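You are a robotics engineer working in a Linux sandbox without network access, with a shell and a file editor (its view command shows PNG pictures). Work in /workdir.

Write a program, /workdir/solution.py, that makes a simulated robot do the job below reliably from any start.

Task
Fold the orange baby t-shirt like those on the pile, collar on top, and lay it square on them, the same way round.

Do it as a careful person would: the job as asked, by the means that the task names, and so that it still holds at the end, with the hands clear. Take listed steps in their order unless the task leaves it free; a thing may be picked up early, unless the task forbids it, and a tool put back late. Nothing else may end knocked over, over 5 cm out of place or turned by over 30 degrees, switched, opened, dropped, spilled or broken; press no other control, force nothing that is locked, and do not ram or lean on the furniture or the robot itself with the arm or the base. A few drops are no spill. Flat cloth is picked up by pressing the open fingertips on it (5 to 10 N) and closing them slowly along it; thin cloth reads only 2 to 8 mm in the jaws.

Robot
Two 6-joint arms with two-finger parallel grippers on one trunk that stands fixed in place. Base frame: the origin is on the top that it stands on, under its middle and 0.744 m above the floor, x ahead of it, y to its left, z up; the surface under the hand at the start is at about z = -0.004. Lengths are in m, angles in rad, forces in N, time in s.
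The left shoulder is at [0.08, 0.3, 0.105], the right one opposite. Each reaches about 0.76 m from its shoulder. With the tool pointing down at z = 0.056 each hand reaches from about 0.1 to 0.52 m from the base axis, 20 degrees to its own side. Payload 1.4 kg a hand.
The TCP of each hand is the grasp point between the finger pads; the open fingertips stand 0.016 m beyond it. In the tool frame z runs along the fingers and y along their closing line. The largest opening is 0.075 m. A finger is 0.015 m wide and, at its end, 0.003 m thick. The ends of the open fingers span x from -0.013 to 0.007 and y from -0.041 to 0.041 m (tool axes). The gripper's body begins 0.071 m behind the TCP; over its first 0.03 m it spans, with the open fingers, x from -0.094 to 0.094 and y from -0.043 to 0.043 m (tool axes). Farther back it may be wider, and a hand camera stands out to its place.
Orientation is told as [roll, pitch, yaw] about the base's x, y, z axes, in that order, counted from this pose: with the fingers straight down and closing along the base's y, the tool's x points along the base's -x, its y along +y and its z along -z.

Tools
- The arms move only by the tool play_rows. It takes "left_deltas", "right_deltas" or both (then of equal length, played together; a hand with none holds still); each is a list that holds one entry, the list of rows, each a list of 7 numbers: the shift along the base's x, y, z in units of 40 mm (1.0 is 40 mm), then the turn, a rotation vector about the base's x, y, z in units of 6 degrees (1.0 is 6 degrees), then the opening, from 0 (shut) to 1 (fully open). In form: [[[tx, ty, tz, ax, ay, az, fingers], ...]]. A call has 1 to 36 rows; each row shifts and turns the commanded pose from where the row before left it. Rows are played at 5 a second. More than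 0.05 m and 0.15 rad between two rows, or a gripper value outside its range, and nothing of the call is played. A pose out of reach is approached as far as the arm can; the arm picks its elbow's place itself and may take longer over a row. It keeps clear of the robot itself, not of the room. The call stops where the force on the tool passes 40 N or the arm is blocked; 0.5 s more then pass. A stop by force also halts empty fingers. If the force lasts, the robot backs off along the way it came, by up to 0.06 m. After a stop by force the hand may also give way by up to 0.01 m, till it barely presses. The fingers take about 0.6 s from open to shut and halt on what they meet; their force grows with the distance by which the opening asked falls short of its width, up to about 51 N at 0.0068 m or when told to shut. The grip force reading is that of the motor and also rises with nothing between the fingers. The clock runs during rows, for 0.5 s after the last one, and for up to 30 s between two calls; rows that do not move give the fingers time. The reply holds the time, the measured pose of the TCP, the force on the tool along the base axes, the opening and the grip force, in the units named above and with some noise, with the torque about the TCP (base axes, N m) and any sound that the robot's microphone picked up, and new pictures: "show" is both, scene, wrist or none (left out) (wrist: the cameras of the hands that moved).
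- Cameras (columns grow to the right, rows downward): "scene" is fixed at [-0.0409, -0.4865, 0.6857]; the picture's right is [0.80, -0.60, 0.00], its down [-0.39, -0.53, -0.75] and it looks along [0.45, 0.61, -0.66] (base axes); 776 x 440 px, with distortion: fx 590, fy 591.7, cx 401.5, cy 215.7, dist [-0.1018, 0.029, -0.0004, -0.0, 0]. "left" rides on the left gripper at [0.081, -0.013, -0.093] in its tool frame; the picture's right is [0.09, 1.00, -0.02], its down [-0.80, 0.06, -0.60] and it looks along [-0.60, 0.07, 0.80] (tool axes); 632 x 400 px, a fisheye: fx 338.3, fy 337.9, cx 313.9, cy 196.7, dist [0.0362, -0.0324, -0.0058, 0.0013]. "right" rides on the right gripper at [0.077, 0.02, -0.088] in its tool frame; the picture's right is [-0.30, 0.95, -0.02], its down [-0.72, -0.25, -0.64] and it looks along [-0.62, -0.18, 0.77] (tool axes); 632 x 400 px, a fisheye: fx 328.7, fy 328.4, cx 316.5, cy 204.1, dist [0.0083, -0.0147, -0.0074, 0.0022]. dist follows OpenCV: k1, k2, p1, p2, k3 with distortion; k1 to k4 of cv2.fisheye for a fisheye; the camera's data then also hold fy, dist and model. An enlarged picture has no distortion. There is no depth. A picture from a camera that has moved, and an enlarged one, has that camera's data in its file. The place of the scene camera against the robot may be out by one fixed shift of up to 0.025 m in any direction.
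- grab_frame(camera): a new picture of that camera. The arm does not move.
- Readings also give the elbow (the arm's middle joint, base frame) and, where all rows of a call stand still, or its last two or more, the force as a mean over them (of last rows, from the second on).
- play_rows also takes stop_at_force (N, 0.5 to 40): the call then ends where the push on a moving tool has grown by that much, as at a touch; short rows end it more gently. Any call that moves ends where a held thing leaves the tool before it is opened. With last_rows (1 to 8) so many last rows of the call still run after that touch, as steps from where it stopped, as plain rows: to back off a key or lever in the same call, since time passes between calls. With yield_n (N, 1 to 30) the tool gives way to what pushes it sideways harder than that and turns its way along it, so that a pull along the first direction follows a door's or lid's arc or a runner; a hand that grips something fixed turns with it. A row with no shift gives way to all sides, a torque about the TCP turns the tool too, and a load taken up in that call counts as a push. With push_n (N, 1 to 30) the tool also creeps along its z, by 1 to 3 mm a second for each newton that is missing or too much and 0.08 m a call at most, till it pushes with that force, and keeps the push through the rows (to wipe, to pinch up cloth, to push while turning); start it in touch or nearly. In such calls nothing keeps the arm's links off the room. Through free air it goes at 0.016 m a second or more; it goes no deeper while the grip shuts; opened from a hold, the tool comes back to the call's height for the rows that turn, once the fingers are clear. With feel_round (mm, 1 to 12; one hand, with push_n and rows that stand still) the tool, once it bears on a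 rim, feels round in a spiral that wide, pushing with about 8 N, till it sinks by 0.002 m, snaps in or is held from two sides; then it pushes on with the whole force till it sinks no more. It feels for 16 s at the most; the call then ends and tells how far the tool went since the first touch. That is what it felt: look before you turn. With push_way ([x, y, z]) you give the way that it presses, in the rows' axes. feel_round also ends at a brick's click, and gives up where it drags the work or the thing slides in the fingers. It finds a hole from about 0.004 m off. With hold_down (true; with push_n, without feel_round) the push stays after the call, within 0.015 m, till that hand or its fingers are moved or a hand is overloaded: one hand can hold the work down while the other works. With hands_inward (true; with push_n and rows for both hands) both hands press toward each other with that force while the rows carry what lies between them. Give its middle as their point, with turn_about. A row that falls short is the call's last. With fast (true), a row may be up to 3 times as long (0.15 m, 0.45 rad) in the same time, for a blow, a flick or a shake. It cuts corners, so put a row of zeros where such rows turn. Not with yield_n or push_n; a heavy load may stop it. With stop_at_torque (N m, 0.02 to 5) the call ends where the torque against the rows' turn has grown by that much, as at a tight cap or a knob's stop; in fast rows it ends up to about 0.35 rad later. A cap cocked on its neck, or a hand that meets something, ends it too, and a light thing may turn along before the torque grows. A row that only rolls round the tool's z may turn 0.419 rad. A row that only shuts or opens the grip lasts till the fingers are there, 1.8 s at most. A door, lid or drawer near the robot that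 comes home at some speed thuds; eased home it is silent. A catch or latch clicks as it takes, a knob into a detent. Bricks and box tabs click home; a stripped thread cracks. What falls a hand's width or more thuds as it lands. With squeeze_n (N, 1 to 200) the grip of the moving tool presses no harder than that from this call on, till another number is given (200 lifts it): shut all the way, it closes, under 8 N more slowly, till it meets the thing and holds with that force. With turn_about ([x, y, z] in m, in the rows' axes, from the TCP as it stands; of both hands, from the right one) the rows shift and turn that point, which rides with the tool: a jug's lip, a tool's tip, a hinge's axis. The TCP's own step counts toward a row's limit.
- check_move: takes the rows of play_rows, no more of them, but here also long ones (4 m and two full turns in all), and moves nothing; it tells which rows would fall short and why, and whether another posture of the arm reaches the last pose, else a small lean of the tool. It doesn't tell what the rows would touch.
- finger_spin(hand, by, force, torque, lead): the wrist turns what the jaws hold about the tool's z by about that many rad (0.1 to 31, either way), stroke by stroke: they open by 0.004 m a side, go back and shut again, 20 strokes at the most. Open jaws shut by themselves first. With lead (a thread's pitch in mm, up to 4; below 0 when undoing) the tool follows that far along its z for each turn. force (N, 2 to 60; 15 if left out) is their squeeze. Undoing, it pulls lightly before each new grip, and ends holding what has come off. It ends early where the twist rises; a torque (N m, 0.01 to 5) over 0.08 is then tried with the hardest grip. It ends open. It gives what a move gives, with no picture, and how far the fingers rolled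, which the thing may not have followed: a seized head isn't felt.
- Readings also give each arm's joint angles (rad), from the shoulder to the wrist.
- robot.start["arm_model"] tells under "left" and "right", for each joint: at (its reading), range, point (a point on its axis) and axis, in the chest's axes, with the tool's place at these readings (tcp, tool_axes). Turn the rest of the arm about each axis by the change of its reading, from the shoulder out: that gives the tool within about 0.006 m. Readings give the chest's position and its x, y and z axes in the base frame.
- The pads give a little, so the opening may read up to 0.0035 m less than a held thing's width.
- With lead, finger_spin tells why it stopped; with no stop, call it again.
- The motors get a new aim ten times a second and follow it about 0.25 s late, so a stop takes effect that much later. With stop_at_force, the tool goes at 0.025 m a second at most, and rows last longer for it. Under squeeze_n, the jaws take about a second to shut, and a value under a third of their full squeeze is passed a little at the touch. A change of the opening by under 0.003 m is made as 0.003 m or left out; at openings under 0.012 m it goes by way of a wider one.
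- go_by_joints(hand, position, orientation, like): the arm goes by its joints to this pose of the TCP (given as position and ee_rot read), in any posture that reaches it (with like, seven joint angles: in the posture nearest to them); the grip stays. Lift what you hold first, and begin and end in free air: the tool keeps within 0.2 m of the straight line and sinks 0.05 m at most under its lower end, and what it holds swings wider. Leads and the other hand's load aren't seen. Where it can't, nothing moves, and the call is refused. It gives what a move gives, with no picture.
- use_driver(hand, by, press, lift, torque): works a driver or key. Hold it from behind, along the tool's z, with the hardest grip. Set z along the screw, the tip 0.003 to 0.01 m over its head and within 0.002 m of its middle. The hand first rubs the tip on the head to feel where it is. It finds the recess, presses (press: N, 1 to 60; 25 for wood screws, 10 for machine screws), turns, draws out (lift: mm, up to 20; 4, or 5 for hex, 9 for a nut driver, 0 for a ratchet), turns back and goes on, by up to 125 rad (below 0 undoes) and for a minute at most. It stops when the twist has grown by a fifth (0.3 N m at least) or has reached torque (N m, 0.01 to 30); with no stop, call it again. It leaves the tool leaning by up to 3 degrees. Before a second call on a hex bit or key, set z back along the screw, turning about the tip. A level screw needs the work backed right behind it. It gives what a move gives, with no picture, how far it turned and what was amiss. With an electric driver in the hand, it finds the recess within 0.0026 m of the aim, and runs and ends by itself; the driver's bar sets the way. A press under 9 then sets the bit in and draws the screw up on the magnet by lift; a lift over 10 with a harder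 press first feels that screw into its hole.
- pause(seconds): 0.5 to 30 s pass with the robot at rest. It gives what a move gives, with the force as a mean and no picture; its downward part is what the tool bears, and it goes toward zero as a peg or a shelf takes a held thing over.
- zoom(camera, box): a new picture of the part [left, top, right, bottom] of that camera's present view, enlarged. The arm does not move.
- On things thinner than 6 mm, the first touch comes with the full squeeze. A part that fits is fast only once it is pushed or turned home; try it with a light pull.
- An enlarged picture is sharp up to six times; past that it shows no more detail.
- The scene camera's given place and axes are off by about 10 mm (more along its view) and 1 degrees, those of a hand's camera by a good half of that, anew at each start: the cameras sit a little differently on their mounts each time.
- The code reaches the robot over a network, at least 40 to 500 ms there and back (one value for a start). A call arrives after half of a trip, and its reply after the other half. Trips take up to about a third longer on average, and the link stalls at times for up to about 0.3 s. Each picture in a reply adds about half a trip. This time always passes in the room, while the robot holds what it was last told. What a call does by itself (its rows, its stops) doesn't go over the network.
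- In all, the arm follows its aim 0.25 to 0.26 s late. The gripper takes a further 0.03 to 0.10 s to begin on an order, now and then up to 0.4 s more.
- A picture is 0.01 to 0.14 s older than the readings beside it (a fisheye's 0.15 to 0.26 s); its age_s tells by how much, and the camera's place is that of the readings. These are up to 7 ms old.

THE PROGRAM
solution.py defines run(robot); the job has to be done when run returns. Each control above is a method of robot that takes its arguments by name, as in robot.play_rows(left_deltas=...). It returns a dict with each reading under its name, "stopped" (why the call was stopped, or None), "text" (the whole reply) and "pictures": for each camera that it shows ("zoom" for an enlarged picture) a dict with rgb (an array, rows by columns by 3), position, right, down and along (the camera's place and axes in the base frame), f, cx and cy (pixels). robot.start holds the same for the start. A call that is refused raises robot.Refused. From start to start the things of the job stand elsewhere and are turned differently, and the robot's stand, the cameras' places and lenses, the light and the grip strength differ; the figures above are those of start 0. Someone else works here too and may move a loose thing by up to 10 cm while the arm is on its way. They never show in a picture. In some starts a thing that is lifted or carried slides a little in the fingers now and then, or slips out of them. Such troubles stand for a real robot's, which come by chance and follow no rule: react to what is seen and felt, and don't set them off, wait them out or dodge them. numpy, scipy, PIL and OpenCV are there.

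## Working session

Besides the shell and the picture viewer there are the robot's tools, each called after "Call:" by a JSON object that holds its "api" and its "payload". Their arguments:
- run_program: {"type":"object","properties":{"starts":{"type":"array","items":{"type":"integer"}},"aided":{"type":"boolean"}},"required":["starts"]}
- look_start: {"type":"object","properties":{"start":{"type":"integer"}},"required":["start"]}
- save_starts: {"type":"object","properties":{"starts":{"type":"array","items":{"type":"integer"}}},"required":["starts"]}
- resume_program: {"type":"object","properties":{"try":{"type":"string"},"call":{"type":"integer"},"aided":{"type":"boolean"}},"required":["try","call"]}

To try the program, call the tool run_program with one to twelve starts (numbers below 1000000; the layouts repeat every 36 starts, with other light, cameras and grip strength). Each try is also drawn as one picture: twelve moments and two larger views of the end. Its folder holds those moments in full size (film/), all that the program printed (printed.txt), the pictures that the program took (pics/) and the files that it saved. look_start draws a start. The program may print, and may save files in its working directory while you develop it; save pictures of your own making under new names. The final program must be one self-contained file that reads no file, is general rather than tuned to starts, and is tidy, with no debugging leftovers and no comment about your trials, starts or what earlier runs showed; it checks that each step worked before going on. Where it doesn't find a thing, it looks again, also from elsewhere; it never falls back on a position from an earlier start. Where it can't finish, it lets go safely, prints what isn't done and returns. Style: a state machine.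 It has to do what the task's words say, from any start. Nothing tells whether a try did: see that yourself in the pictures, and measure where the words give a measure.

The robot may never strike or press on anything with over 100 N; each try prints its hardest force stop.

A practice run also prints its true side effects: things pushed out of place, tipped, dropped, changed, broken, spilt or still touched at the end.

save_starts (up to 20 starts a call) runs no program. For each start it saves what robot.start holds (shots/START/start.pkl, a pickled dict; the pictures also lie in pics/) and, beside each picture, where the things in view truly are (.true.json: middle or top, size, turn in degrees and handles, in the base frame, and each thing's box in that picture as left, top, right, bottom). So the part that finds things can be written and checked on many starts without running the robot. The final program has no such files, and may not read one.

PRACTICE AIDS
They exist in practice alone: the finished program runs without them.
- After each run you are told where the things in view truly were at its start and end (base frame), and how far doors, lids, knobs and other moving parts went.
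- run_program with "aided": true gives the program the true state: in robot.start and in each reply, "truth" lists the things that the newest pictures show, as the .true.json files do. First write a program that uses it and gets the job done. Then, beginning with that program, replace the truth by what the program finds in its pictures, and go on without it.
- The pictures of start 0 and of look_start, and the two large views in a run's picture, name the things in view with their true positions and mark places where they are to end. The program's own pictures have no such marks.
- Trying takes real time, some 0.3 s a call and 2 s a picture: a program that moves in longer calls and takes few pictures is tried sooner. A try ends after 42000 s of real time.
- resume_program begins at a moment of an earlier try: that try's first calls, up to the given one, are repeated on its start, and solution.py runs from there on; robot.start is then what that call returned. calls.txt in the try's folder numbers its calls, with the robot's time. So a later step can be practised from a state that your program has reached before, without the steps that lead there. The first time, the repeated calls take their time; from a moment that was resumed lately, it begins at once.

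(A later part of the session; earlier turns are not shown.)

```bash
cd /workdir; cat dev/lg.sh dev/tv.py dev/mont.py dev/show.sh dev/layouts.py; ls runs/032_start2 runs/032_start26 runs/032_start2/film; bash dev/lg.sh 032
```

```text
for d in $(ls -d /workdir/runs/$1_start${2:-*} | sort -t t -k3 -n); do echo "== ${d##*start}"; grep -v '^   \.\|^  File\|^    \|^$' $d/log.txt | grep -v "${SKIP:-zzzz}" | cut -c1-${W:-190}; done
import sys,pickle,os
exec(open('/workdir/dev/core.py').read()+open('/workdir/dev/vis.py').read())
# tv.py cols px what dz half files... : top views in the frame of the true pile (what=blue) or round the shirt (orange); dz over its top
def top(f,what,dz,half,px):
    d=pickle.load(open(f,'rb')); c=Picture(d['pic'],d.get('pose')); T=[t for t in (d.get('truth') or []) if what in t['name']]
    if not T: T=[t for t in d['all'] if what in t['name']]
    o=T[0]; F=Frame(np.array(o['centre'])+(.01+dz)*UP,o['yaw']-90) if what=='blue' else Frame(o['centre'][:2]+[d['table']+dz],d.get('yaw',0))
    g=np.linspace(half,-half,px); S,Tt=np.meshgrid(g,g,indexing='ij'); uv=c.pixels(F(S[...,None],Tt[...,None])).astype(np.float32)
    im=cv2.remap(c.rgb,uv[...,0],uv[...,1],cv2.INTER_LINEAR)[:,:,::-1].copy(); P=lambda s,t:(int((half-t)/2/half*px),int((half-s)/2/half*px))
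    L=.089 if what=='blue' else .178; cv2.rectangle(im,P(L,.0815),P(-L,-.0815),(0,255,0),1)
    cv2.putText(im,f.split('/')[-2].split('start')[-1]+' '+f.split('/')[-1][:-4],(4,14),0,0.5,(0,0,255),1); return im
if __name__=='__main__':
    cols=int(sys.argv[1]); ims=[top(f,sys.argv[3],float(sys.argv[4]),float(sys.argv[5]),int(sys.argv[2])) for f in sys.argv[6:]]
    while len(ims)%cols: ims.append(ims[0]*0)
    cv2.imwrite('/workdir/dev/m.png',np.vstack([np.hstack(ims[i:i+cols]) for i in range(0,len(ims),cols)]))
import sys,cv2,numpy as np,glob
# mont.py out cols width files...
out,cols,w=sys.argv[1],int(sys.argv[2]),int(sys.argv[3])
ims=[]
for f in sys.argv[4:]:
    im=cv2.imread(f); s=w/im.shape[1]; im=cv2.resize(im,(w,int(im.shape[0]*s)),interpolation=cv2.INTER_AREA)
    cv2.putText(im,(f.split('start')[-1].split('/')[0]+' '+f.split('/')[-1][:-4]),(4,14),0,0.5,(0,255,255),1); ims.append(im)
h=max(i.shape[0] for i in ims)
ims=[np.pad(i,((0,h-i.shape[0]),(0,0),(0,0))) for i in ims]
while len(ims)%cols: ims.append(np.zeros_like(ims[0]))
cv2.imwrite(out,np.vstack([np.hstack(ims[i:i+cols]) for i in range(0,len(ims),cols)]))
# show.sh "top-view pkl glob" "raw png glob" [cols] [px]
cd /workdir; C=${3:-4}; P=${4:-380}; python3 dev/tv.py $C $P ${WHAT:-blue} ${DZ:-0.008} ${HALF:-.15} $1; python3 dev/mont.py dev/m2.png $C $P $2;  python3 -c "
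import cv2,numpy as np; cv2.imwrite('dev/m.png',np.vstack([cv2.imread('dev/m.png'),cv2.imread('dev/m2.png')]))"
LAYOUTS={0: [{'name': 'orange baby t-shirt', 'centre': [0.314, -0.034, -0.002], 'corners': [[0.235, -0.247, -0.001], [0.501, -0.161, -0.002], [0.489, 0.108, 0.0], [0.217, 0.171, -0.001]], 'top_z': 0.005, 'own_corners': [[0.501, -0.161, -0.002], [0.489, 0.108, 0.0], [0.217, 0.171, -0.001], [0.235, -0.247, -0.001]], 'lies_open': 1.0, 'neck': [0.153, -0.041, -0.002], 'box': [-64, -168, 201, 197]}, {'name': 'folded blue baby t-shirt', 'centre': [0.328, 0.35, 0.046], 'size': [0.163, 0.178, 0.02], 'yaw': 108.0, 'tilt': 0, 'foot_top_z': [0.036, 0.056], 'box': [254, -153, 613, 178]}], 1: [{'name': 'orange baby t-shirt', 'centre': [0.322, 0.052, -0.004], 'corners': [[0.197, -0.137, -0.003], [0.476, -0.114, -0.004], [0.526, 0.15, -0.002], [0.275, 0.274, -0.004]], 'top_z': 0.003, 'own_corners': [[0.476, -0.114, -0.004], [0.526, 0.15, -0.002], [0.275, 0.274, -0.004], [0.197, -0.137, -0.003]], 'lies_open': 1.0, 'neck': [0.164, 0.082, -0.005], 'box': [-45, -186, 362, 193]}, {'name': 'folded blue baby t-shirt', 'centre': [0.359, 0.402, 0.044], 'size': [0.163, 0.178, 0.02], 'yaw': 67.0, 'tilt': 0, 'foot_top_z': [0.034, 0.054], 'box': [353, -103, 656, 247]}], 2: [{'name': 'orange baby t-shirt', 'centre': [0.316, 0.09, -0.007], 'corners': [[0.234, -0.121, -0.006], [0.502, -0.04, -0.007], [0.494, 0.23, -0.005], [0.223, 0.297, -0.006]], 'top_z': 0.0, 'own_corners': [[0.502, -0.04, -0.007], [0.494, 0.23, -0.005], [0.223, 0.297, -0.006], [0.234, -0.121, -0.006]], 'lies_open': 1.0, 'neck': [0.155, 0.086, -0.007], 'box': [-24, -132, 529, 190]}, {'name': 'folded blue baby t-shirt', 'centre': [0.418, 0.556, 0.041], 'size': [0.163, 0.178, 0.02], 'yaw': 107.0, 'tilt': 0, 'foot_top_z': [0.031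, 0.051], 'box': [485, 203, 647, 350]}], 3: [{'name': 'orange baby t-shirt', 'centre': [0.278, 0.133, -0.006], 'corners': [[0.143, 0.315, -0.005], [0.242, -0.091, -0.005], [0.486, 0.045, -0.006], [0.423, 0.306, -0.004]], 'top_z': 0.001, 'own_corners': [[0.486, 0.045, -0.006], [0.423, 0.306, -0.004], [0.143, 0.315, -0.005], [0.242, -0.091, -0.005]], 'lies_open': 1.0, 'neck': [0.121, 0.095, -0.007], 'box': [-53, -167, 402, 209]}, {'name': 'folded blue baby t-shirt', 'centre': [0.287, 0.48, 0.042], 'size': [0.163, 0.178, 0.02], 'yaw': 79.0, 'tilt': 0, 'foot_top_z': [0.032, 0.052], 'box': [419, -159, 686, 173]}], 4: [{'name': 'orange baby t-shirt', 'centre': [0.348, -0.004, -0.006], 'corners': [[0.266, 0.207, -0.005], [0.254, -0.211, -0.005], [0.526, -0.144, -0.006], [0.534, 0.125, -0.004]], 'top_z': 0.001, 'own_corners': [[0.526, -0.144, -0.006], [0.534, 0.125, -0.004], [0.266, 0.207, -0.005], [0.254, -0.211, -0.005]], 'lies_open': 1.0, 'neck': [0.187, 0.001, -0.006], 'box': [-24, -131, 248, 213]}, {'name': 'folded blue baby t-shirt', 'centre': [0.397, 0.419, 0.042], 'size': [0.163, 0.178, 0.02], 'yaw': 105.0, 'tilt': 0, 'foot_top_z': [0.032, 0.052], 'box': [386, 17, 610, 257]}], 5: [{'name': 'orange baby t-shirt', 'centre': [0.323, 0.02, -0.003], 'corners': [[0.237, -0.189, -0.002], [0.506, -0.113, -0.003], [0.503, 0.156, -0.001], [0.233, 0.229, -0.002]], 'top_z': 0.004, 'own_corners': [[0.506, -0.113, -0.003], [0.503, 0.156, -0.001], [0.233, 0.229, -0.002], [0.237, -0.189, -0.002]], 'lies_open': 1.0, 'neck': [0.162, 0.019, -0.003], 'box': [-35, -152, 262, 183]}, {'name': 'folded blue baby t-shirt', 'centre': [0.248, 0.405, 0.045], 'size': [0.163, 0.178, 0.02], 'yaw': 122.0, 'tilt': 0, 'foot_top_z': [0.035, 0.055], 'box': [418, -145, 664, 120]}], 6: [{'name': 'orange baby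 t-shirt', 'centre': [0.347, 0.028, -0.004], 'corners': [[0.237, -0.17, -0.003], [0.513, -0.125, -0.004], [0.542, 0.142, -0.002], [0.282, 0.245, -0.003]], 'top_z': 0.003, 'own_corners': [[0.513, -0.125, -0.004], [0.542, 0.142, -0.002], [0.282, 0.245, -0.003], [0.237, -0.17, -0.003]], 'lies_open': 1.0, 'neck': [0.187, 0.045, -0.005], 'box': [-34, -127, 280, 204]}, {'name': 'folded blue baby t-shirt', 'centre': [0.393, 0.396, 0.044], 'size': [0.163, 0.178, 0.02], 'yaw': 78.0, 'tilt': 0, 'foot_top_z': [0.034, 0.054], 'box': [296, -7, 558, 268]}], 7: [{'name': 'orange baby t-shirt', 'centre': [0.278, -0.045, 0.002], 'corners': [[0.184, 0.161, 0.002], [0.197, -0.257, 0.003], [0.464, -0.174, 0.001], [0.456, 0.095, 0.004]], 'top_z': 0.008, 'own_corners': [[0.464, -0.174, 0.001], [0.456, 0.095, 0.004], [0.184, 0.161, 0.002], [0.197, -0.257, 0.003]], 'lies_open': 1.0, 'neck': [0.117, -0.051, 0.001], 'box': [-11, -122, 164, 117]}, {'name': 'folded blue baby t-shirt', 'centre': [0.312, 0.329, 0.049], 'size': [0.163, 0.178, 0.02], 'yaw': 128.0, 'tilt': 0, 'foot_top_z': [0.039, 0.06], 'box': [216, -145, 637, 152]}], 8: [{'name': 'orange baby t-shirt', 'centre': [0.369, 0.131, -0.004], 'corners': [[0.245, -0.059, -0.004], [0.524, -0.034, -0.005], [0.572, 0.231, -0.002], [0.32, 0.352, -0.004]], 'top_z': 0.002, 'own_corners': [[0.524, -0.034, -0.005], [0.572, 0.231, -0.002], [0.32, 0.352, -0.004], [0.245, -0.059, -0.004]], 'lies_open': 1.0, 'neck': [0.211, 0.16, -0.005], 'box': [-54, -158, 476, 232]}, {'name': 'folded blue baby t-shirt', 'centre': [0.473, 0.439, 0.044], 'size': [0.163, 0.178, 0.02], 'yaw': 88.0, 'tilt': 0, 'foot_top_z': [0.034, 0.054], 'box': [358, 144, 583, 331]}], 9: [{'name': 'orange baby t-shirt', 'centre': [0.359, 0.115, 0.0], 'corners': [[0.239, -0.077, 0.0], [0.517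, -0.048, -0.001], [0.56, 0.218, 0.002], [0.306, 0.335, 0.0]], 'top_z': 0.006, 'own_corners': [[0.517, -0.048, -0.001], [0.56, 0.218, 0.002], [0.306, 0.335, 0.0], [0.239, -0.077, 0.0]], 'lies_open': 1.0, 'neck': [0.2, 0.141, -0.001], 'box': [-57, -166, 442, 227]}, {'name': 'folded blue baby t-shirt', 'centre': [0.33, 0.476, 0.047], 'size': [0.163, 0.178, 0.02], 'yaw': 122.0, 'tilt': 0, 'foot_top_z': [0.037, 0.057], 'box': [469, -77, 684, 226]}], 10: [{'name': 'orange baby t-shirt', 'centre': [0.322, 0.086, -0.008], 'corners': [[0.236, 0.295, -0.007], [0.233, -0.123, -0.007], [0.503, -0.05, -0.008], [0.505, 0.219, -0.006]], 'top_z': -0.001, 'own_corners': [[0.503, -0.05, -0.008], [0.505, 0.219, -0.006], [0.236, 0.295, -0.007], [0.233, -0.123, -0.007]], 'lies_open': 1.0, 'neck': [0.161, 0.087, -0.008], 'box': [-55, -163, 492, 184]}, {'name': 'folded blue baby t-shirt', 'centre': [0.473, 0.412, 0.04], 'size': [0.163, 0.178, 0.02], 'yaw': 48.0, 'tilt': 0, 'foot_top_z': [0.03, 0.05], 'box': [355, 82, 579, 285]}], 11: [{'name': 'orange baby t-shirt', 'centre': [0.373, 0.111, -0.004], 'corners': [[0.289, 0.322, -0.004], [0.282, -0.096, -0.004], [0.553, -0.027, -0.005], [0.557, 0.242, -0.002]], 'top_z': 0.002, 'own_corners': [[0.553, -0.027, -0.005], [0.557, 0.242, -0.002], [0.289, 0.322, -0.004], [0.282, -0.096, -0.004]], 'lies_open': 1.0, 'neck': [0.212, 0.114, -0.005], 'box': [-52, -154, 457, 203]}, {'name': 'folded blue baby t-shirt', 'centre': [0.328, 0.557, 0.043], 'size': [0.163, 0.178, 0.02], 'yaw': 51.0, 'tilt': 0, 'foot_top_z': [0.033, 0.053], 'box': [531, 17, 660, 239]}], 12: [{'name': 'orange baby t-shirt', 'centre': [0.292, -0.086, -0.007], 'corners': [[0.196, 0.119, -0.007], [0.214, -0.298, -0.006], [0.48, -0.213, -0.007], [0.468, 0.056, -0.005]], 'top_z': 0.0, 'own_corners':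 [[0.48, -0.213, -0.007], [0.468, 0.056, -0.005], [0.196, 0.119, -0.007], [0.214, -0.298, -0.006]], 'lies_open': 1.0, 'neck': [0.131, -0.093, -0.008], 'box': [-60, -154, 167, 151]}, {'name': 'folded blue baby t-shirt', 'centre': [0.269, 0.312, 0.041], 'size': [0.163, 0.178, 0.02], 'yaw': 64.0, 'tilt': 0, 'foot_top_z': [0.031, 0.051], 'box': [222, -172, 673, 138]}], 13: [{'name': 'orange baby t-shirt', 'centre': [0.252, 0.06, -0.006], 'corners': [[0.158, 0.266, -0.006], [0.171, -0.152, -0.006], [0.438, -0.069, -0.007], [0.43, 0.2, -0.004]], 'top_z': 0.0, 'own_corners': [[0.438, -0.069, -0.007], [0.43, 0.2, -0.004], [0.158, 0.266, -0.006], [0.171, -0.152, -0.006]], 'lies_open': 1.0, 'neck': [0.092, 0.055, -0.007], 'box': [-26, -125, 238, 139]}, {'name': 'folded blue baby t-shirt', 'centre': [0.355, 0.361, 0.041], 'size': [0.163, 0.178, 0.02], 'yaw': 111.0, 'tilt': 0, 'foot_top_z': [0.031, 0.052], 'box': [297, -64, 589, 208]}], 14: [{'name': 'orange baby t-shirt', 'centre': [0.248, 0.08, -0.006], 'corners': [[0.121, -0.108, -0.005], [0.4, -0.088, -0.006], [0.453, 0.176, -0.004], [0.204, 0.302, -0.005]], 'top_z': 0.001, 'own_corners': [[0.4, -0.088, -0.006], [0.453, 0.176, -0.004], [0.204, 0.302, -0.005], [0.121, -0.108, -0.005]], 'lies_open': 1.0, 'neck': [0.09, 0.112, -0.006], 'box': [-45, -148, 390, 183]}, {'name': 'folded blue baby t-shirt', 'centre': [0.266, 0.434, 0.042], 'size': [0.163, 0.178, 0.02], 'yaw': 81.0, 'tilt': 0, 'foot_top_z': [0.032, 0.052], 'box': [369, -146, 647, 163]}], 15: [{'name': 'orange baby t-shirt', 'centre': [0.321, 0.013, -0.001], 'corners': [[0.148, 0.16, 0.0], [0.337, -0.213, 0.0], [0.544, -0.024, -0.001], [0.422, 0.216, 0.001]], 'top_z': 0.006, 'own_corners': [[0.544, -0.024, -0.001], [0.422, 0.216, 0.001], [0.148, 0.16, 0.0], [0.337, -0.213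, 0.0]], 'lies_open': 1.0, 'neck': [0.177, -0.059, -0.001], 'box': [-49, -153, 239, 184]}, {'name': 'folded blue baby t-shirt', 'centre': [0.257, 0.374, 0.047], 'size': [0.163, 0.178, 0.02], 'yaw': 61.0, 'tilt': 0, 'foot_top_z': [0.037, 0.057], 'box': [328, -159, 680, 175]}], 16: [{'name': 'orange baby t-shirt', 'centre': [0.243, 0.023, -0.002], 'corners': [[0.09, -0.144, -0.001], [0.369, -0.165, -0.002], [0.46, 0.088, 0.0], [0.231, 0.249, -0.001]], 'top_z': 0.005, 'own_corners': [[0.369, -0.165, -0.002], [0.46, 0.088, 0.0], [0.231, 0.249, -0.001], [0.09, -0.144, -0.001]], 'lies_open': 1.0, 'neck': [0.092, 0.077, -0.003], 'box': [-39, -176, 368, 141]}, {'name': 'folded blue baby t-shirt', 'centre': [0.258, 0.385, 0.046], 'size': [0.163, 0.178, 0.02], 'yaw': 50.0, 'tilt': 0, 'foot_top_z': [0.036, 0.056], 'box': [381, -174, 698, 159]}], 17: [{'name': 'orange baby t-shirt', 'centre': [0.353, 0.083, -0.006], 'corners': [[0.272, 0.295, -0.005], [0.258, -0.123, -0.005], [0.53, -0.058, -0.006], [0.539, 0.211, -0.004]], 'top_z': 0.001, 'own_corners': [[0.53, -0.058, -0.006], [0.539, 0.211, -0.004], [0.272, 0.295, -0.005], [0.258, -0.123, -0.005]], 'lies_open': 1.0, 'neck': [0.192, 0.088, -0.007], 'box': [-64, -188, 345, 211]}, {'name': 'folded blue baby t-shirt', 'centre': [0.381, 0.434, 0.042], 'size': [0.163, 0.178, 0.02], 'yaw': 83.0, 'tilt': 0, 'foot_top_z': [0.032, 0.052], 'box': [365, -71, 624, 217]}], 18: [{'name': 'orange baby t-shirt', 'centre': [0.266, 0.055, 0.0], 'corners': [[0.147, -0.138, 0.001], [0.425, -0.106, 0.0], [0.466, 0.16, 0.002], [0.211, 0.275, 0.001]], 'top_z': 0.007, 'own_corners': [[0.425, -0.106, 0.0], [0.466, 0.16, 0.002], [0.211, 0.275, 0.001], [0.147, -0.138, 0.001]], 'lies_open': 1.0, 'neck': [0.107, 0.08, 0.0], 'box': [-34, -162, 325, 154]}, {'name':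 'folded blue baby t-shirt', 'centre': [0.204, 0.494, 0.048], 'size': [0.163, 0.178, 0.02], 'yaw': 57.0, 'tilt': 0, 'foot_top_z': [0.038, 0.058], 'box': [618, -48, 662, 51]}], 19: [{'name': 'orange baby t-shirt', 'centre': [0.302, 0.106, -0.004], 'corners': [[0.196, 0.307, -0.003], [0.234, -0.11, -0.003], [0.496, -0.012, -0.004], [0.471, 0.256, -0.002]], 'top_z': 0.003, 'own_corners': [[0.496, -0.012, -0.004], [0.471, 0.256, -0.002], [0.196, 0.307, -0.003], [0.234, -0.11, -0.003]], 'lies_open': 1.0, 'neck': [0.142, 0.092, -0.004], 'box': [-21, -145, 442, 189]}, {'name': 'folded blue baby t-shirt', 'centre': [0.353, 0.526, 0.044], 'size': [0.163, 0.178, 0.02], 'yaw': 70.0, 'tilt': 0, 'foot_top_z': [0.034, 0.054], 'box': [475, -47, 657, 217]}], 20: [{'name': 'orange baby t-shirt', 'centre': [0.323, -0.058, -0.008], 'corners': [[0.206, 0.137, -0.007], [0.265, -0.277, -0.007], [0.522, -0.166, -0.008], [0.484, 0.101, -0.006]], 'top_z': -0.001, 'own_corners': [[0.522, -0.166, -0.008], [0.484, 0.101, -0.006], [0.206, 0.137, -0.007], [0.265, -0.277, -0.007]], 'lies_open': 1.0, 'neck': [0.163, -0.081, -0.008], 'box': [-37, -136, 187, 170]}, {'name': 'folded blue baby t-shirt', 'centre': [0.281, 0.366, 0.04], 'size': [0.163, 0.178, 0.02], 'yaw': 119.0, 'tilt': 0, 'foot_top_z': [0.03, 0.05], 'box': [301, -155, 672, 143]}], 21: [{'name': 'orange baby t-shirt', 'centre': [0.286, 0.005, -0.002], 'corners': [[0.132, -0.161, -0.001], [0.41, -0.185, -0.002], [0.503, 0.068, 0.0], [0.276, 0.231, -0.001]], 'top_z': 0.005, 'own_corners': [[0.41, -0.185, -0.002], [0.503, 0.068, 0.0], [0.276, 0.231, -0.001], [0.132, -0.161, -0.001]], 'lies_open': 1.0, 'neck': [0.135, 0.06, -0.002], 'box': [-41, -150, 281, 186]}, {'name': 'folded blue baby t-shirt', 'centre': [0.246, 0.398, 0.046], 'size': [0.163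, 0.178, 0.02], 'yaw': 108.0, 'tilt': 0, 'foot_top_z': [0.036, 0.056], 'box': [389, -145, 655, 143]}], 22: [{'name': 'orange baby t-shirt', 'centre': [0.255, -0.032, -0.002], 'corners': [[0.117, 0.148, -0.002], [0.224, -0.257, -0.002], [0.466, -0.116, -0.003], [0.397, 0.145, 0.0]], 'top_z': 0.004, 'own_corners': [[0.466, -0.116, -0.003], [0.397, 0.145, 0.0], [0.117, 0.148, -0.002], [0.224, -0.257, -0.002]], 'lies_open': 1.0, 'neck': [0.1, -0.073, -0.003], 'box': [-46, -150, 177, 140]}, {'name': 'folded blue baby t-shirt', 'centre': [0.238, 0.324, 0.045], 'size': [0.163, 0.178, 0.02], 'yaw': 77.0, 'tilt': 0, 'foot_top_z': [0.035, 0.056], 'box': [202, -166, 644, 100]}], 23: [{'name': 'orange baby t-shirt', 'centre': [0.258, 0.063, 0.002], 'corners': [[0.139, -0.131, 0.003], [0.417, -0.098, 0.002], [0.458, 0.168, 0.004], [0.203, 0.282, 0.003]], 'top_z': 0.009, 'own_corners': [[0.417, -0.098, 0.002], [0.458, 0.168, 0.004], [0.203, 0.282, 0.003], [0.139, -0.131, 0.003]], 'lies_open': 1.0, 'neck': [0.099, 0.087, 0.001], 'box': [-34, -131, 272, 184]}, {'name': 'folded blue baby t-shirt', 'centre': [0.303, 0.398, 0.05], 'size': [0.163, 0.178, 0.02], 'yaw': 86.0, 'tilt': 0, 'foot_top_z': [0.04, 0.06], 'box': [334, -132, 637, 154]}], 24: [{'name': 'orange baby t-shirt', 'centre': [0.258, 0.062, -0.001], 'corners': [[0.272, 0.289, 0.0], [0.086, -0.086, 0.0], [0.361, -0.139, -0.001], [0.48, 0.102, 0.001]], 'top_z': 0.006, 'own_corners': [[0.361, -0.139, -0.001], [0.48, 0.102, 0.001], [0.272, 0.289, 0.0], [0.086, -0.086, 0.0]], 'lies_open': 1.0, 'neck': [0.113, 0.134, -0.002], 'box': [-49, -157, 501, 151]}, {'name': 'folded blue baby t-shirt', 'centre': [0.559, 0.287, 0.047], 'size': [0.163, 0.178, 0.02], 'yaw': 16.0, 'tilt': 0, 'foot_top_z': [0.037, 0.057], 'box': [204, 223, 395, 338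]}], 25: [{'name': 'orange baby t-shirt', 'centre': [0.316, 0.02, -0.006], 'corners': [[0.167, -0.151, -0.005], [0.447, -0.165, -0.006], [0.531, 0.09, -0.004], [0.299, 0.246, -0.005]], 'top_z': 0.001, 'own_corners': [[0.447, -0.165, -0.006], [0.531, 0.09, -0.004], [0.299, 0.246, -0.005], [0.167, -0.151, -0.005]], 'lies_open': 1.0, 'neck': [0.164, 0.071, -0.007], 'box': [-46, -172, 266, 229]}, {'name': 'folded blue baby t-shirt', 'centre': [0.365, 0.418, 0.042], 'size': [0.163, 0.178, 0.02], 'yaw': 90.0, 'tilt': 0, 'foot_top_z': [0.032, 0.052], 'box': [367, -78, 629, 216]}], 26: [{'name': 'orange baby t-shirt', 'centre': [0.306, 0.033, -0.002], 'corners': [[0.159, 0.205, -0.001], [0.287, -0.192, -0.001], [0.521, -0.039, -0.002], [0.438, 0.217, 0.0]], 'top_z': 0.005, 'own_corners': [[0.521, -0.039, -0.002], [0.438, 0.217, 0.0], [0.159, 0.205, -0.001], [0.287, -0.192, -0.001]], 'lies_open': 1.0, 'neck': [0.153, -0.016, -0.002], 'box': [-29, -147, 290, 162]}, {'name': 'folded blue baby t-shirt', 'centre': [0.251, 0.464, 0.046], 'size': [0.163, 0.178, 0.02], 'yaw': 82.0, 'tilt': 0, 'foot_top_z': [0.036, 0.056], 'box': [457, -112, 652, 187]}], 27: [{'name': 'orange baby t-shirt', 'centre': [0.366, 0.113, 0.0], 'corners': [[0.222, 0.289, 0.001], [0.341, -0.112, 0.001], [0.578, 0.036, 0.0], [0.502, 0.294, 0.002]], 'top_z': 0.007, 'own_corners': [[0.578, 0.036, 0.0], [0.502, 0.294, 0.002], [0.222, 0.289, 0.001], [0.341, -0.112, 0.001]], 'lies_open': 1.0, 'neck': [0.211, 0.068, 0.0], 'box': [-45, -151, 466, 224]}, {'name': 'folded blue baby t-shirt', 'centre': [0.331, 0.44, 0.048], 'size': [0.163, 0.178, 0.02], 'yaw': 102.0, 'tilt': 0, 'foot_top_z': [0.038, 0.058], 'box': [426, -78, 670, 210]}], 28: [{'name': 'orange baby t-shirt', 'centre': [0.268, -0.005, -0.001], 'corners': [[0.137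, 0.18, 0.0], [0.228, -0.228, 0.0], [0.475, -0.096, -0.001], [0.417, 0.166, 0.001]], 'top_z': 0.006, 'own_corners': [[0.475, -0.096, -0.001], [0.417, 0.166, 0.001], [0.137, 0.18, 0.0], [0.228, -0.228, 0.0]], 'lies_open': 1.0, 'neck': [0.111, -0.04, -0.001], 'box': [-48, -152, 209, 150]}, {'name': 'folded blue baby t-shirt', 'centre': [0.404, 0.412, 0.047], 'size': [0.163, 0.178, 0.02], 'yaw': 125.0, 'tilt': 0, 'foot_top_z': [0.037, 0.057], 'box': [352, 33, 601, 309]}], 29: [{'name': 'orange baby t-shirt', 'centre': [0.357, 0.122, -0.003], 'corners': [[0.269, -0.087, -0.003], [0.539, -0.013, -0.004], [0.539, 0.257, -0.001], [0.269, 0.331, -0.003]], 'top_z': 0.003, 'own_corners': [[0.539, -0.013, -0.004], [0.539, 0.257, -0.001], [0.269, 0.331, -0.003], [0.269, -0.087, -0.003]], 'lies_open': 1.0, 'neck': [0.196, 0.122, -0.004], 'box': [-47, -133, 443, 252]}, {'name': 'folded blue baby t-shirt', 'centre': [0.44, 0.491, 0.044], 'size': [0.163, 0.178, 0.02], 'yaw': 116.0, 'tilt': 0, 'foot_top_z': [0.034, 0.054], 'box': [433, 146, 603, 330]}], 30: [{'name': 'orange baby t-shirt', 'centre': [0.291, 0.085, -0.006], 'corners': [[0.201, 0.293, -0.005], [0.205, -0.125, -0.005], [0.474, -0.048, -0.006], [0.472, 0.221, -0.004]], 'top_z': 0.001, 'own_corners': [[0.474, -0.048, -0.006], [0.472, 0.221, -0.004], [0.201, 0.293, -0.005], [0.205, -0.125, -0.005]], 'lies_open': 1.0, 'neck': [0.13, 0.084, -0.007], 'box': [-55, -150, 522, 174]}, {'name': 'folded blue baby t-shirt', 'centre': [0.303, 0.522, 0.042], 'size': [0.163, 0.178, 0.02], 'yaw': 116.0, 'tilt': 0, 'foot_top_z': [0.032, 0.052], 'box': [531, -51, 682, 225]}], 31: [{'name': 'orange baby t-shirt', 'centre': [0.284, 0.16, 0.001], 'corners': [[0.204, -0.052, 0.002], [0.471, 0.032, 0.001], [0.462, 0.301, 0.003], [0.19, 0.366, 0.002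]], 'top_z': 0.008, 'own_corners': [[0.471, 0.032, 0.001], [0.462, 0.301, 0.003], [0.19, 0.366, 0.002], [0.204, -0.052, 0.002]], 'lies_open': 1.0, 'neck': [0.124, 0.155, 0.0], 'box': [-53, -177, 503, 166]}, {'name': 'folded blue baby t-shirt', 'centre': [0.289, 0.557, 0.049], 'size': [0.163, 0.178, 0.02], 'yaw': 72.0, 'tilt': 0, 'foot_top_z': [0.039, 0.059], 'box': [497, -147, 696, 134]}], 32: [{'name': 'orange baby t-shirt', 'centre': [0.296, 0.015, -0.006], 'corners': [[0.185, -0.183, -0.005], [0.462, -0.139, -0.006], [0.491, 0.128, -0.003], [0.232, 0.232, -0.005]], 'top_z': 0.001, 'own_corners': [[0.462, -0.139, -0.006], [0.491, 0.128, -0.003], [0.232, 0.232, -0.005], [0.185, -0.183, -0.005]], 'lies_open': 1.0, 'neck': [0.136, 0.033, -0.006], 'box': [-26, -155, 266, 184]}, {'name': 'folded blue baby t-shirt', 'centre': [0.339, 0.296, 0.042], 'size': [0.163, 0.178, 0.02], 'yaw': 82.0, 'tilt': 0, 'foot_top_z': [0.032, 0.052], 'box': [142, -147, 558, 171]}], 33: [{'name': 'orange baby t-shirt', 'centre': [0.387, 0.106, -0.003], 'corners': [[0.265, 0.297, -0.002], [0.336, -0.115, -0.002], [0.589, 0.004, -0.003], [0.543, 0.269, -0.001]], 'top_z': 0.004, 'own_corners': [[0.589, 0.004, -0.003], [0.543, 0.269, -0.001], [0.265, 0.297, -0.002], [0.336, -0.115, -0.002]], 'lies_open': 1.0, 'neck': [0.228, 0.078, -0.003], 'box': [-61, -170, 352, 238]}, {'name': 'folded blue baby t-shirt', 'centre': [0.392, 0.454, 0.045], 'size': [0.163, 0.178, 0.02], 'yaw': 73.0, 'tilt': 0, 'foot_top_z': [0.035, 0.055], 'box': [372, -17, 591, 244]}], 34: [{'name': 'orange baby t-shirt', 'centre': [0.332, -0.011, -0.001], 'corners': [[0.221, 0.187, 0.0], [0.267, -0.228, 0.0], [0.527, -0.125, -0.001], [0.498, 0.143, 0.001]], 'top_z': 0.006, 'own_corners': [[0.527, -0.125, -0.001], [0.498, 0.143, 0.001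], [0.221, 0.187, 0.0], [0.267, -0.228, 0.0]], 'lies_open': 1.0, 'neck': [0.172, -0.029, -0.001], 'box': [-33, -143, 196, 203]}, {'name': 'folded blue baby t-shirt', 'centre': [0.32, 0.349, 0.047], 'size': [0.163, 0.178, 0.02], 'yaw': 110.0, 'tilt': 0, 'foot_top_z': [0.037, 0.057], 'box': [238, -140, 592, 176]}], 35: [{'name': 'orange baby t-shirt', 'centre': [0.265, 0.006, 0.001], 'corners': [[0.158, -0.194, 0.002], [0.433, -0.146, 0.001], [0.459, 0.122, 0.003], [0.198, 0.222, 0.002]], 'top_z': 0.008, 'own_corners': [[0.433, -0.146, 0.001], [0.459, 0.122, 0.003], [0.198, 0.222, 0.002], [0.158, -0.194, 0.002]], 'lies_open': 1.0, 'neck': [0.105, 0.021, 0.001], 'box': [-43, -161, 254, 154]}, {'name': 'folded blue baby t-shirt', 'centre': [0.301, 0.403, 0.049], 'size': [0.163, 0.178, 0.02], 'yaw': 95.0, 'tilt': 0, 'foot_top_z': [0.039, 0.059], 'box': [369, -161, 675, 173]}]}
runs/032_start2:
00_v_right.pkl
00_v_right.png
01_v_right.pkl
01_v_right.png
02_v_right.pkl
02_v_right.png
03_v_right.pkl
03_v_right.png
04_v_left.pkl
04_v_left.png
05_v_left.pkl
05_v_left.png
06_v_left.pkl
06_v_left.png
07_v_left.pkl
07_v_left.png
08_pile_left.pkl
08_pile_left.png
09_pile_left.pkl
09_pile_left.png
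10_pile_left.pkl
10_pile_left.png
11_strip_left.pkl
11_strip_left.png
12_over_left.pkl
12_over_left.png
13_laid_left.pkl
13_laid_left.png
14_end_left.pkl
14_end_left.png
15_end_left.pkl
15_end_left.png
16_end_right.pkl
16_end_right.png
calls.txt
film
film.png
log.txt
pics
printed.txt
solution.py
states.pkl

runs/032_start2/film:
00_0s.png
01_12s.png
02_19s.png
03_34s.png
04_47s.png
05_58s.png
06_65s.png
07_78s.png
08_91s.png
09_104s.png
10_114s.png
11_124s.png

runs/032_start26:
00_v_right.pkl
00_v_right.png
01_v_right.pkl
01_v_right.png
02_v_right.pkl
02_v_right.png
03_v_right.pkl
03_v_right.png
04_v_left.pkl
04_v_left.png
05_v_left.pkl
05_v_left.png
06_v_left.pkl
06_v_left.png
07_v_left.pkl
07_v_left.png
08_pile_left.pkl
08_pile_left.png
09_pile_left.pkl
09_pile_left.png
10_pile_left.pkl
10_pile_left.png
11_strip_left.pkl
11_strip_left.png
12_over_left.pkl
12_over_left.png
13_laid_left.pkl
13_laid_left.png
14_end_left.pkl
14_end_left.png
15_end_left.pkl
15_end_left.png
16_end_right.pkl
16_end_right.png
17_side.png
calls.txt
film
film.png
log.txt
pics
printed.txt
solution.py
states.pkl
== 2
calib [3. 4. 3. 4. 1. 1. 2. 2.] size 0.99 [-0.  -0.1 -0.2 -4.4 -1.2  3.5] [-0.1  0.  -0.1 -1.5 -0.8 -0.1]
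shirt ([13.0, 0.0, 1.0], -1.0)
pile fit 1.0 star [126.  -8.   0.] h 0.0547
pile ([7.0, -8.0, -4.0], -0.0)
shut left 0.0031 [ 2.  2. -2.] [-1. -1.  0.]
shut right 0.0028 [-5. -0. -2.] [  0. -14.  -2.]
strip [0.    0.336] [116. 158. 156. 154. 150. 146. 140. 146.] ([0.0, -5.0, 0.0], -0.9) [[327, -19, 1], [322, 36, 1], [80, -35, 0], [53, 37, 15], [-8, -12, 1]]
shut left 0.0036 [-11.   1.   1.] [-2. -3. -3.]
hang [[48, -78, -176], [9, 88, -176], [-10, 51, -134], [-7, -74, -149], [-17, 17, -145]]
dev [(0, 0, 0, 0), (0, 0, 0, 0), (0, 0, 0, 0), (0, 0, 0, 0)]
?? Traceback (most recent call last):
Refused: the box must be [left, top, right, bottom]
== 26
calib [1. 1. 3. 1. 8. 2. 9. 5.] size 0.995 [ 0.1 -0.  -0.1 -0.5  1.1  0.2] [ 0.   0.1  0.2  0.8  1.4 -2.6]
shirt ([-4.0, 1.0, -3.0], -1.6)
pile fit 0.98 star [126.  -9.   0.] h 0.0561
pile ([-5.0, 1.0, -6.0], -0.1)
shut left 0.0033 [1. 6. 6.] [-1. -1.  0.]
   !! call None [('right', 'row 3 (row 3: the arm would meet the other arm; short by 0.008 m and 0.017 rad)')]
   !! call None [('right', 'row 1 (row 1: the arm would meet the other arm; short by 0.022 m and 0.052 rad)')]
   !! call None [('right', 'row 1 (row 1: the arm would meet the other arm; short by 0.032 m and 0.087 rad)')]
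   !! call None [('right', 'row 1 (row 1: the arm would meet the other arm; short by 0.032 m and 0.087 rad)')]
   !! call None [('right', 'row 1 (row 1: the arm would meet the other arm; short by 0.043 m and 0.122 rad)')]
   !! call None [('right', 'row 1 (row 1: the arm would meet the other arm; short by 0.039 m and 0.122 rad)')]
   !! call None [('right', 'row 1 (row 1: the arm would meet the other arm; short by 0.041 m and 0.122 rad)')]
   !! call None [('right', 'row 1 (row 1: the arm would meet the other arm; short by 0.039 m and 0.122 rad)')]
   !! call None [('right', 'row 1 (row 1: the arm would meet the other arm; short by 0.041 m and 0.122 rad)')]
   !! call None [('right', 'row 1 (row 1: the arm would meet the other arm; short by 0.042 m and 0.122 rad)')]
   !! call None [('right', 'row 1 (row 1: the arm would meet the other arm; short by 0.039 m and 0.122 rad)')]
   !! call None [('right', 'row 1 (row 1: the arm would meet the other arm; short by 0.04 m and 0.122 rad)')]
shut right 0.0 [-0.  1.  3.] [ -1. -17.  -1.]
   !! call None [('right', 'row 1 (row 1: the arm would meet the other arm; short by 0.02 m and 0.07 rad)')]
   !! call None [('right', 'row 1 (row 1: the arm would meet the other arm; short by 0.005 m and 0.017 rad)')]
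strip [-0.016  0.112] [154. 166.] ([-16.0, -27.0, 0.0], 10.5) [[86, -95, 4], [113, 25, 4], [17, -55, 14], [33, 32, 19], [1, 9, 11]]
shut left 0.0 [-15.   1.   8.] [-3. -2. -5.]
hang [[150, -521, -239], [185, -400, -239], [86, -476, -229], [108, -389, -223], [75, -410, -231]]
dev [(0, 7, 34, 11), (0, 2, 36, 4), (0, 1, 16, 2), (0, 0, 3, 1)]
end [[123, -523, -59], [159, -402, -59], [59, -478, -49], [81, -391, -43], [49, -412, -51]] top 0.009 mid [ 119. -421.  -40.] blue ([0.0, 0.0, 0.0], 0.0)
```

View /workdir/start0/pics/000_scene.png

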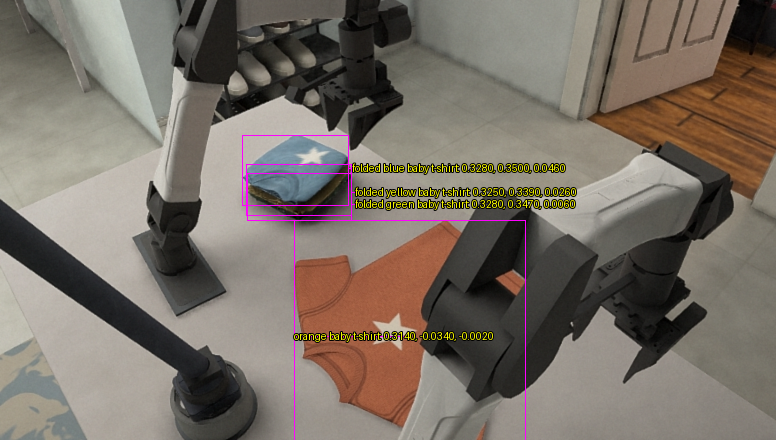

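```bash
cd /workdir; python3 dev/mont.py dev/m.png 3 520 runs/032_start2/film/0[5-9]*.png runs/032_start2/film/10*.png runs/032_start2/1[1345]_*.png
```

```text
(no output)
```

View /workdir/dev/m.png

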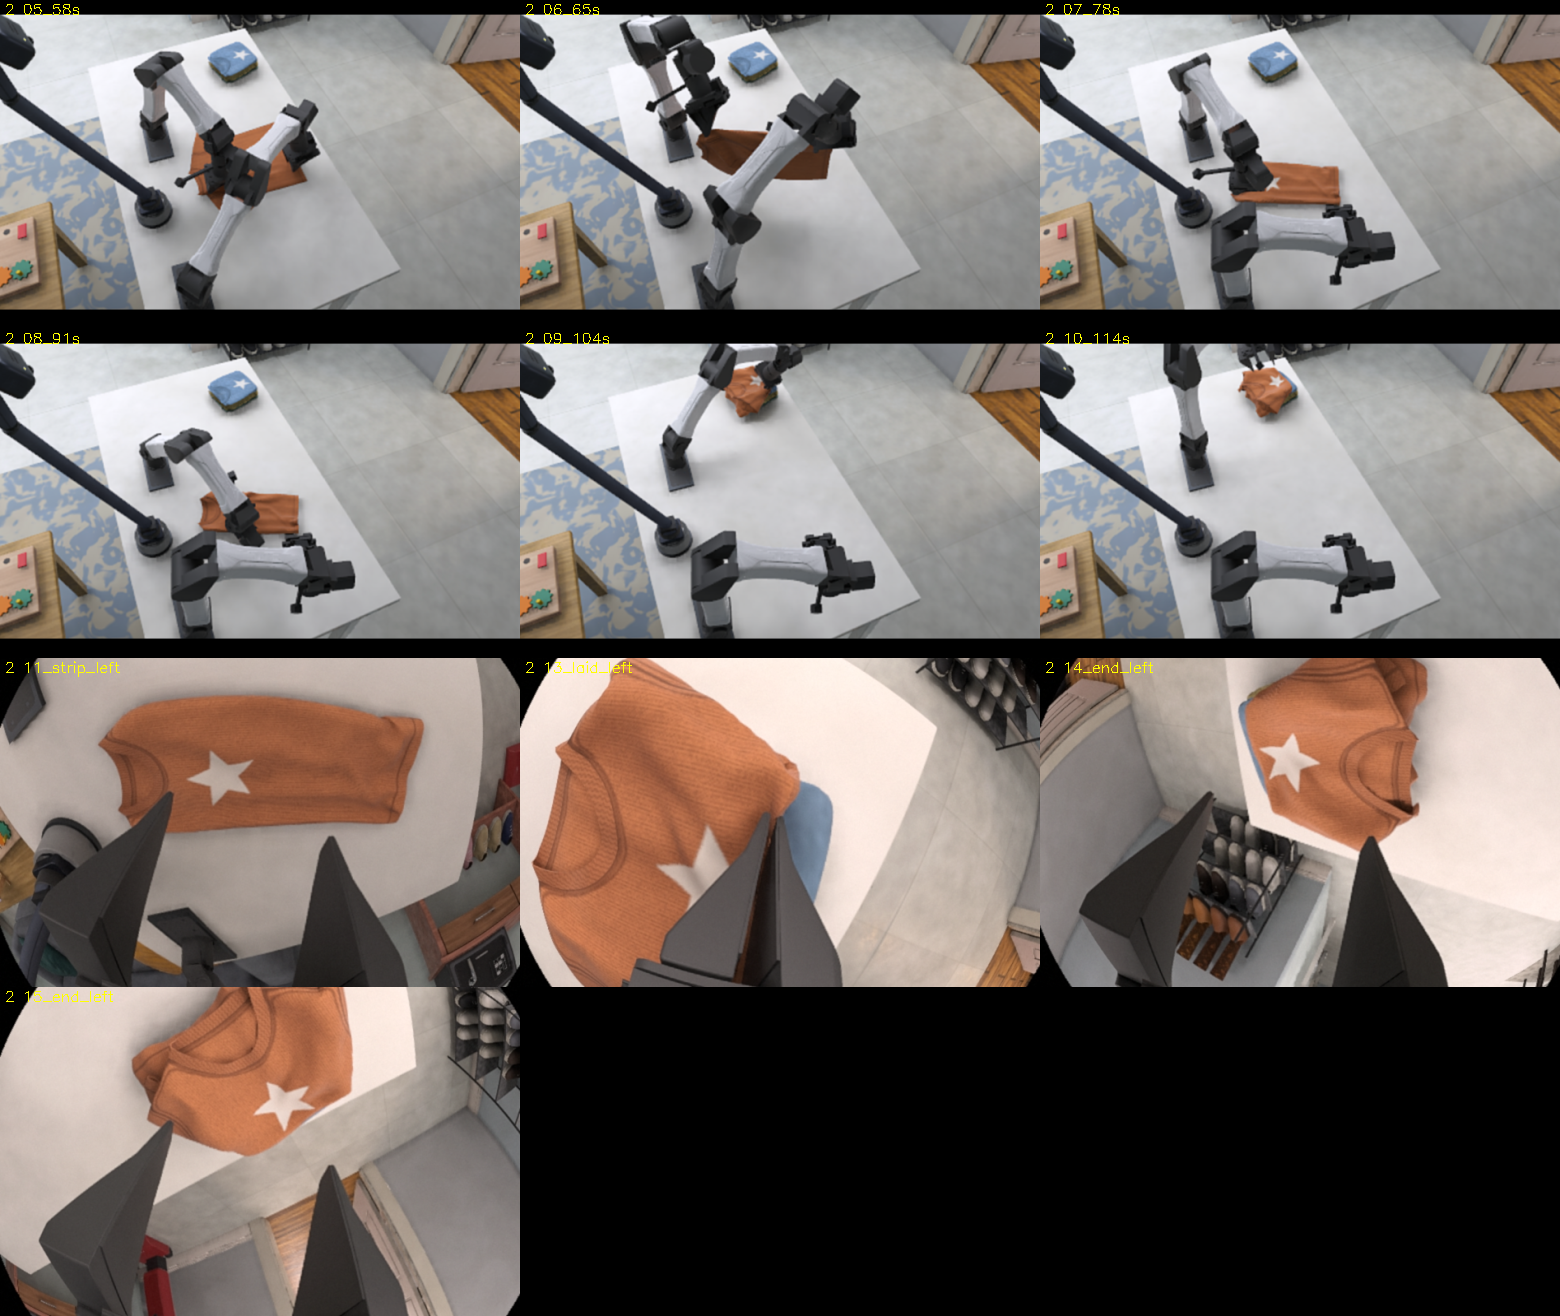

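```bash
cd /workdir; cat dev/e11.py | cut -c1-220; ls runs/030_start6 runs/031_start6 | grep -v pkl | tr '\n' ' '; grep -n '' runs/032_start2/log.txt | sed -n 28,50p | cut -c1-150
```

```text
def main(robot):
    b=Rig(robot); k=start_no()//36; F=true_shirt(); P=true_pile(); b.table=F.origin[2]
    mode,hh=[('corner',.12),('side',.09),('carry',.14),('carry',.12),('corner',.09),('corner',.14)][k%6]; log(mode,hh)
    m=1 if P.yaw<10 else -1
    Y=zfold(b,F,Frame([0.16,0.075*m,b.table],-22*m))
    X=half(b,Y,[(0.14,0.07),(0.08,hh),(0.20,hh),(0.29,0.07),(0.35,0.018)])
    if mode=='carry':
        T=0.058; lean=lambda G,h,a,t: turn(np.radians(-a)*G.v)@tool(G.yaw+(0 if h=='left' else 30),t,G.yaw-90*SIDE[h])
        for t in(15,22,29,36):
            po={h:(X(0.012,T*SIDE[h]),lean(X,h,15,t)) for h in HANDS}
            if b.free({h:[(p+0.09*UP+0.03*SIDE[h]*X.v,r),(p-0.02*UP,r)] for h,(p,r) in po.items()}): break
        log('tilt',t); b.move({h:[(p+0.09*UP+0.03*SIDE[h]*X.v,r)] for h,(p,r) in po.items()}); b.pinch(po,0.65,9); T+=0.004
        for t in(20,30,40,50):
            way=lambda G,pts: {h:[(G(s,T*SIDE[h],z),lean(G,h,25,t)) for s,z in pts] for h in HANDS}
            up=way(X,[(0.05,0.09),(0.10,0.18),(0.10,0.26)])
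            for f in(.25,.5,.75,1):
                for h,w in way(Frame(X(0.1,0,0.06)*(1-f)+P(0.17,0)*f,X.yaw*(1-f)+P.yaw*f),[(0,0.20)]).items(): up[h]+=w
            lay=way(P,[(0.17,0.165),(0.10,0.125),(0.04,0.06),(0.012,0.02)])
            if b.free({h:up[h]+lay[h] for h in HANDS}): break
        log('tilt',t); b.move(up,step=0.025,settle=2); snap(b,'over'); b.move(lay,step=0.02); snap(b,'laid')
        b.let_go({h:-0.02*P.u for h in HANDS},0.4)
        b.move({'right':[([0.35,0.0,0.16],tool(50,50))]},opening=1)
    else:
        b.move({'right':[([0.3,-0.28,0.14],tool(0,10))]})
        h='left'; s,t,d=(0.089,0.066,90) if mode=='side' else (0.014,0.066,135) if m>0 else (0.16,0.066,45)
        def R(G,tilt=15): return tool(G.yaw+d+flip,tilt,G.yaw+d+180)
        flip=0 if d<60 else -180
        b.move({h:[(X(s,t,0.1),R(X))]}); b.pinch({h:(X(s,t),R(X))},0.7,9)
        e=unit(P.yaw+d); L=0.15 if mode=='side' else 0.21; p0=X(s,t,0.02); p3=P(s,t,0.03)-(L+0.02)*e; D_=np.linalg.norm(p3-p0)
        c1=p0+unit(X.yaw+d)*D_*0.3; c2=p3-e*D_*0.4-0.05*UP
        w=[((1-f)**3*p0+3*f*(1-f)**2*c1+3*f*f*(1-f)*c2+f**3*p3,R(Frame(p0,X.yaw*(1-f)+P.yaw*f),30)) for f in np.linspace(0,1,9)]
        b.move({h:w},step=0.02); snap(b,'before')
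        b.move({h:[(P(s,t,0.03)-L/2*e,R(P,30))]},step=0.015); snap(b,'over')
        b.move({h:[(P(s,t,0.02),R(P,30))]},step=0.015); snap(b,'laid')
        b.let_go({h:0.02*e},0.4)
    end_view(b,P,'end')
runs/030_start6: 00_p_right.png 01_p_right.png 02_p_right.png 02_p_scene.png calls.txt film film.png log.txt pics printed.txt solution.py  runs/031_start6: 00_p_right.png 01_p_right.png 02_p_right.png 03_v_right.png calls.txt film film.png log.txt pics printed.txt solution.py 28:   . 46 65.0 ('l', [9, 1, -1], -2, 3.1) ('r', [-1, 6, 0], 3, 2.7)
29:   . 47 71.0 ('l', [2, 6, 1], 0, 3.0) ('r', [-10, 5, -5], 0, 2.7)
30:   . 48 72.4 ('l', [3, 4, 0], 0, 15.0) ('r', [-5, 5, -8], 0, 14.7)
31:   . 49 73.8 ('l', [4, -1, -7], -1, 15.0) ('r', [-1, 6, -14], 0, 14.7)
32:   . 51 78.2 ('l', [2, 3, -6], -1, 15.0) ('r', [3, -2, -4], 1, 14.7)
33:   . 53 82.5 ('l', [-2, -4, -10], -1, 75.0) ('r', [4, -1, -3], 1, 14.7)
34:strip [0.    0.336] [116. 158. 156. 154. 150. 146. 140. 146.] ([0.0, -5.0, 0.0], -0.9) [[327, -19, 1], [322, 36, 1], [80, -35, 0], [53, 37, 15], [-
35:   . 55 85.2 ('l', [-2, 0, 1], -1, 60.0) ('r', [4, -1, -3], 0, 14.7)
36:   . 56 87.1 ('l', [10, 11, 46], 13, 59.7) ('r', [4, -1, -3], 1, 14.7)
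37:   . 57 89.3 ('l', [4, 19, 51], 14, 3.6) ('r', [4, -1, -3], 0, 14.7)
38:shut left 0.0036 [-11.   1.   1.] [-2. -3. -3.]
39:   . 58 90.5 ('l', [-4, 3, -5], 1, 3.5) ('r', [4, -1, -3], 0, 14.7)
40:   . 59 98.7 ('l', [3, 1, -10], 1, 3.3) ('r', [4, -1, -3], 0, 14.7)
41:   . 60 100.6 ('l', [7, 1, 0], 1, 3.3) ('r', [4, -1, -3], 1, 14.7)
42:hang [[48, -78, -176], [9, 88, -176], [-10, 51, -134], [-7, -74, -149], [-17, 17, -145]]
43:dev [(0, 0, 0, 0), (0, 0, 0, 0), (0, 0, 0, 0), (0, 0, 0, 0)]
44:   . 62 104.5 ('l', [-7, 0, 2], -2, 3.3) ('r', [4, -1, -3], -1, 14.7)
45:   . 64 106.1 ('l', [-4, 2, 4], -1, 26.3) ('r', [4, -1, -3], 0, 14.7)
46:   . 65 108.9 ('l', [-5, 2, -24], -2, 26.3) ('r', [4, -1, -3], 1, 14.7)
47:   . 67 114.3 ('l', [0, -1, -2], 2, 75.0) ('r', [4, -1, -3], 2, 14.7)
48:   . 70 119.2 ('l', [1, -2, -3], 2, 75.0) ('r', [4, -1, -3], 1, 14.7)
49:   . 73 123.6 ('l', [1, -2, -3], 3, 75.0) ('r', [4, -1, 30], 0, 74.9)
50:?? Traceback (most recent call last):
```

```bash
cd /workdir; cat dev/e12.py | cut -c1-260; python3 dev/mont.py dev/m.png 3 520 runs/030_start6/0[012]_p_right.png runs/031_start6/0[023]_*right.png
```

```text
def run(robot): dev_run(main,robot)
def park(b,hs): b.move({h:[([0.30,0.28*SIDE[h],0.15],tool(0,10))] for h in hs},step=0.045)
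def survey(b):
    star=np.array([0.27,0.03,b.table]); sights=[]
    for h in HANDS[::-1]:
        for yaw,tilt,z in[(-20,15,0.17),(25,0,0.11),(-50,0,0.14),(-110,0,0.12),(-65,25,0.17)]:
            az=heading(star-b.arms[h].base); R=tool(yaw*SIDE[h],tilt,az); p=b.look(h,star+R[:,2]*z/R[2,2]*0.75+UP*z*.25,R)
            s=p and sight_flat_shirt(p,b.table); log(h,yaw,s and round(s['fit'],2))
            if s and s['fit']>0.8:
                sights.append(dict(s,hand=h,motors=b.motors(h))); star=p.starred(p.orange,b.table)[2].origin
        park(b,[h])
    F,size=calibrate(b.arms,sights,b.table); b.table=F.origin[2]-0.002; log('shirt',diff(F,true_shirt())); return F
def main(robot):
    b=Rig(robot); F=survey(b); P=true_pile(); D.tag='pile'; c=P(.089,0); az=heading(c-b.arms['left'].base)
    for d in(-60,0,60): b.look('left',c+0.11*UP-0.02*unit(az+d),tool(az+d))
    for h in HANDS:
        for p,R in[([.42,-.3,b.table] if h=='right' else P(0.05,0.17)*[1,1,0]+UP*b.table,tool(0))]:
            p=np.array(p); b.move({h:[(p+0.15*UP,R)]}); b.pinch({h:(p,R)}); b.move({h:[(p+0.15*UP,R)]})
```

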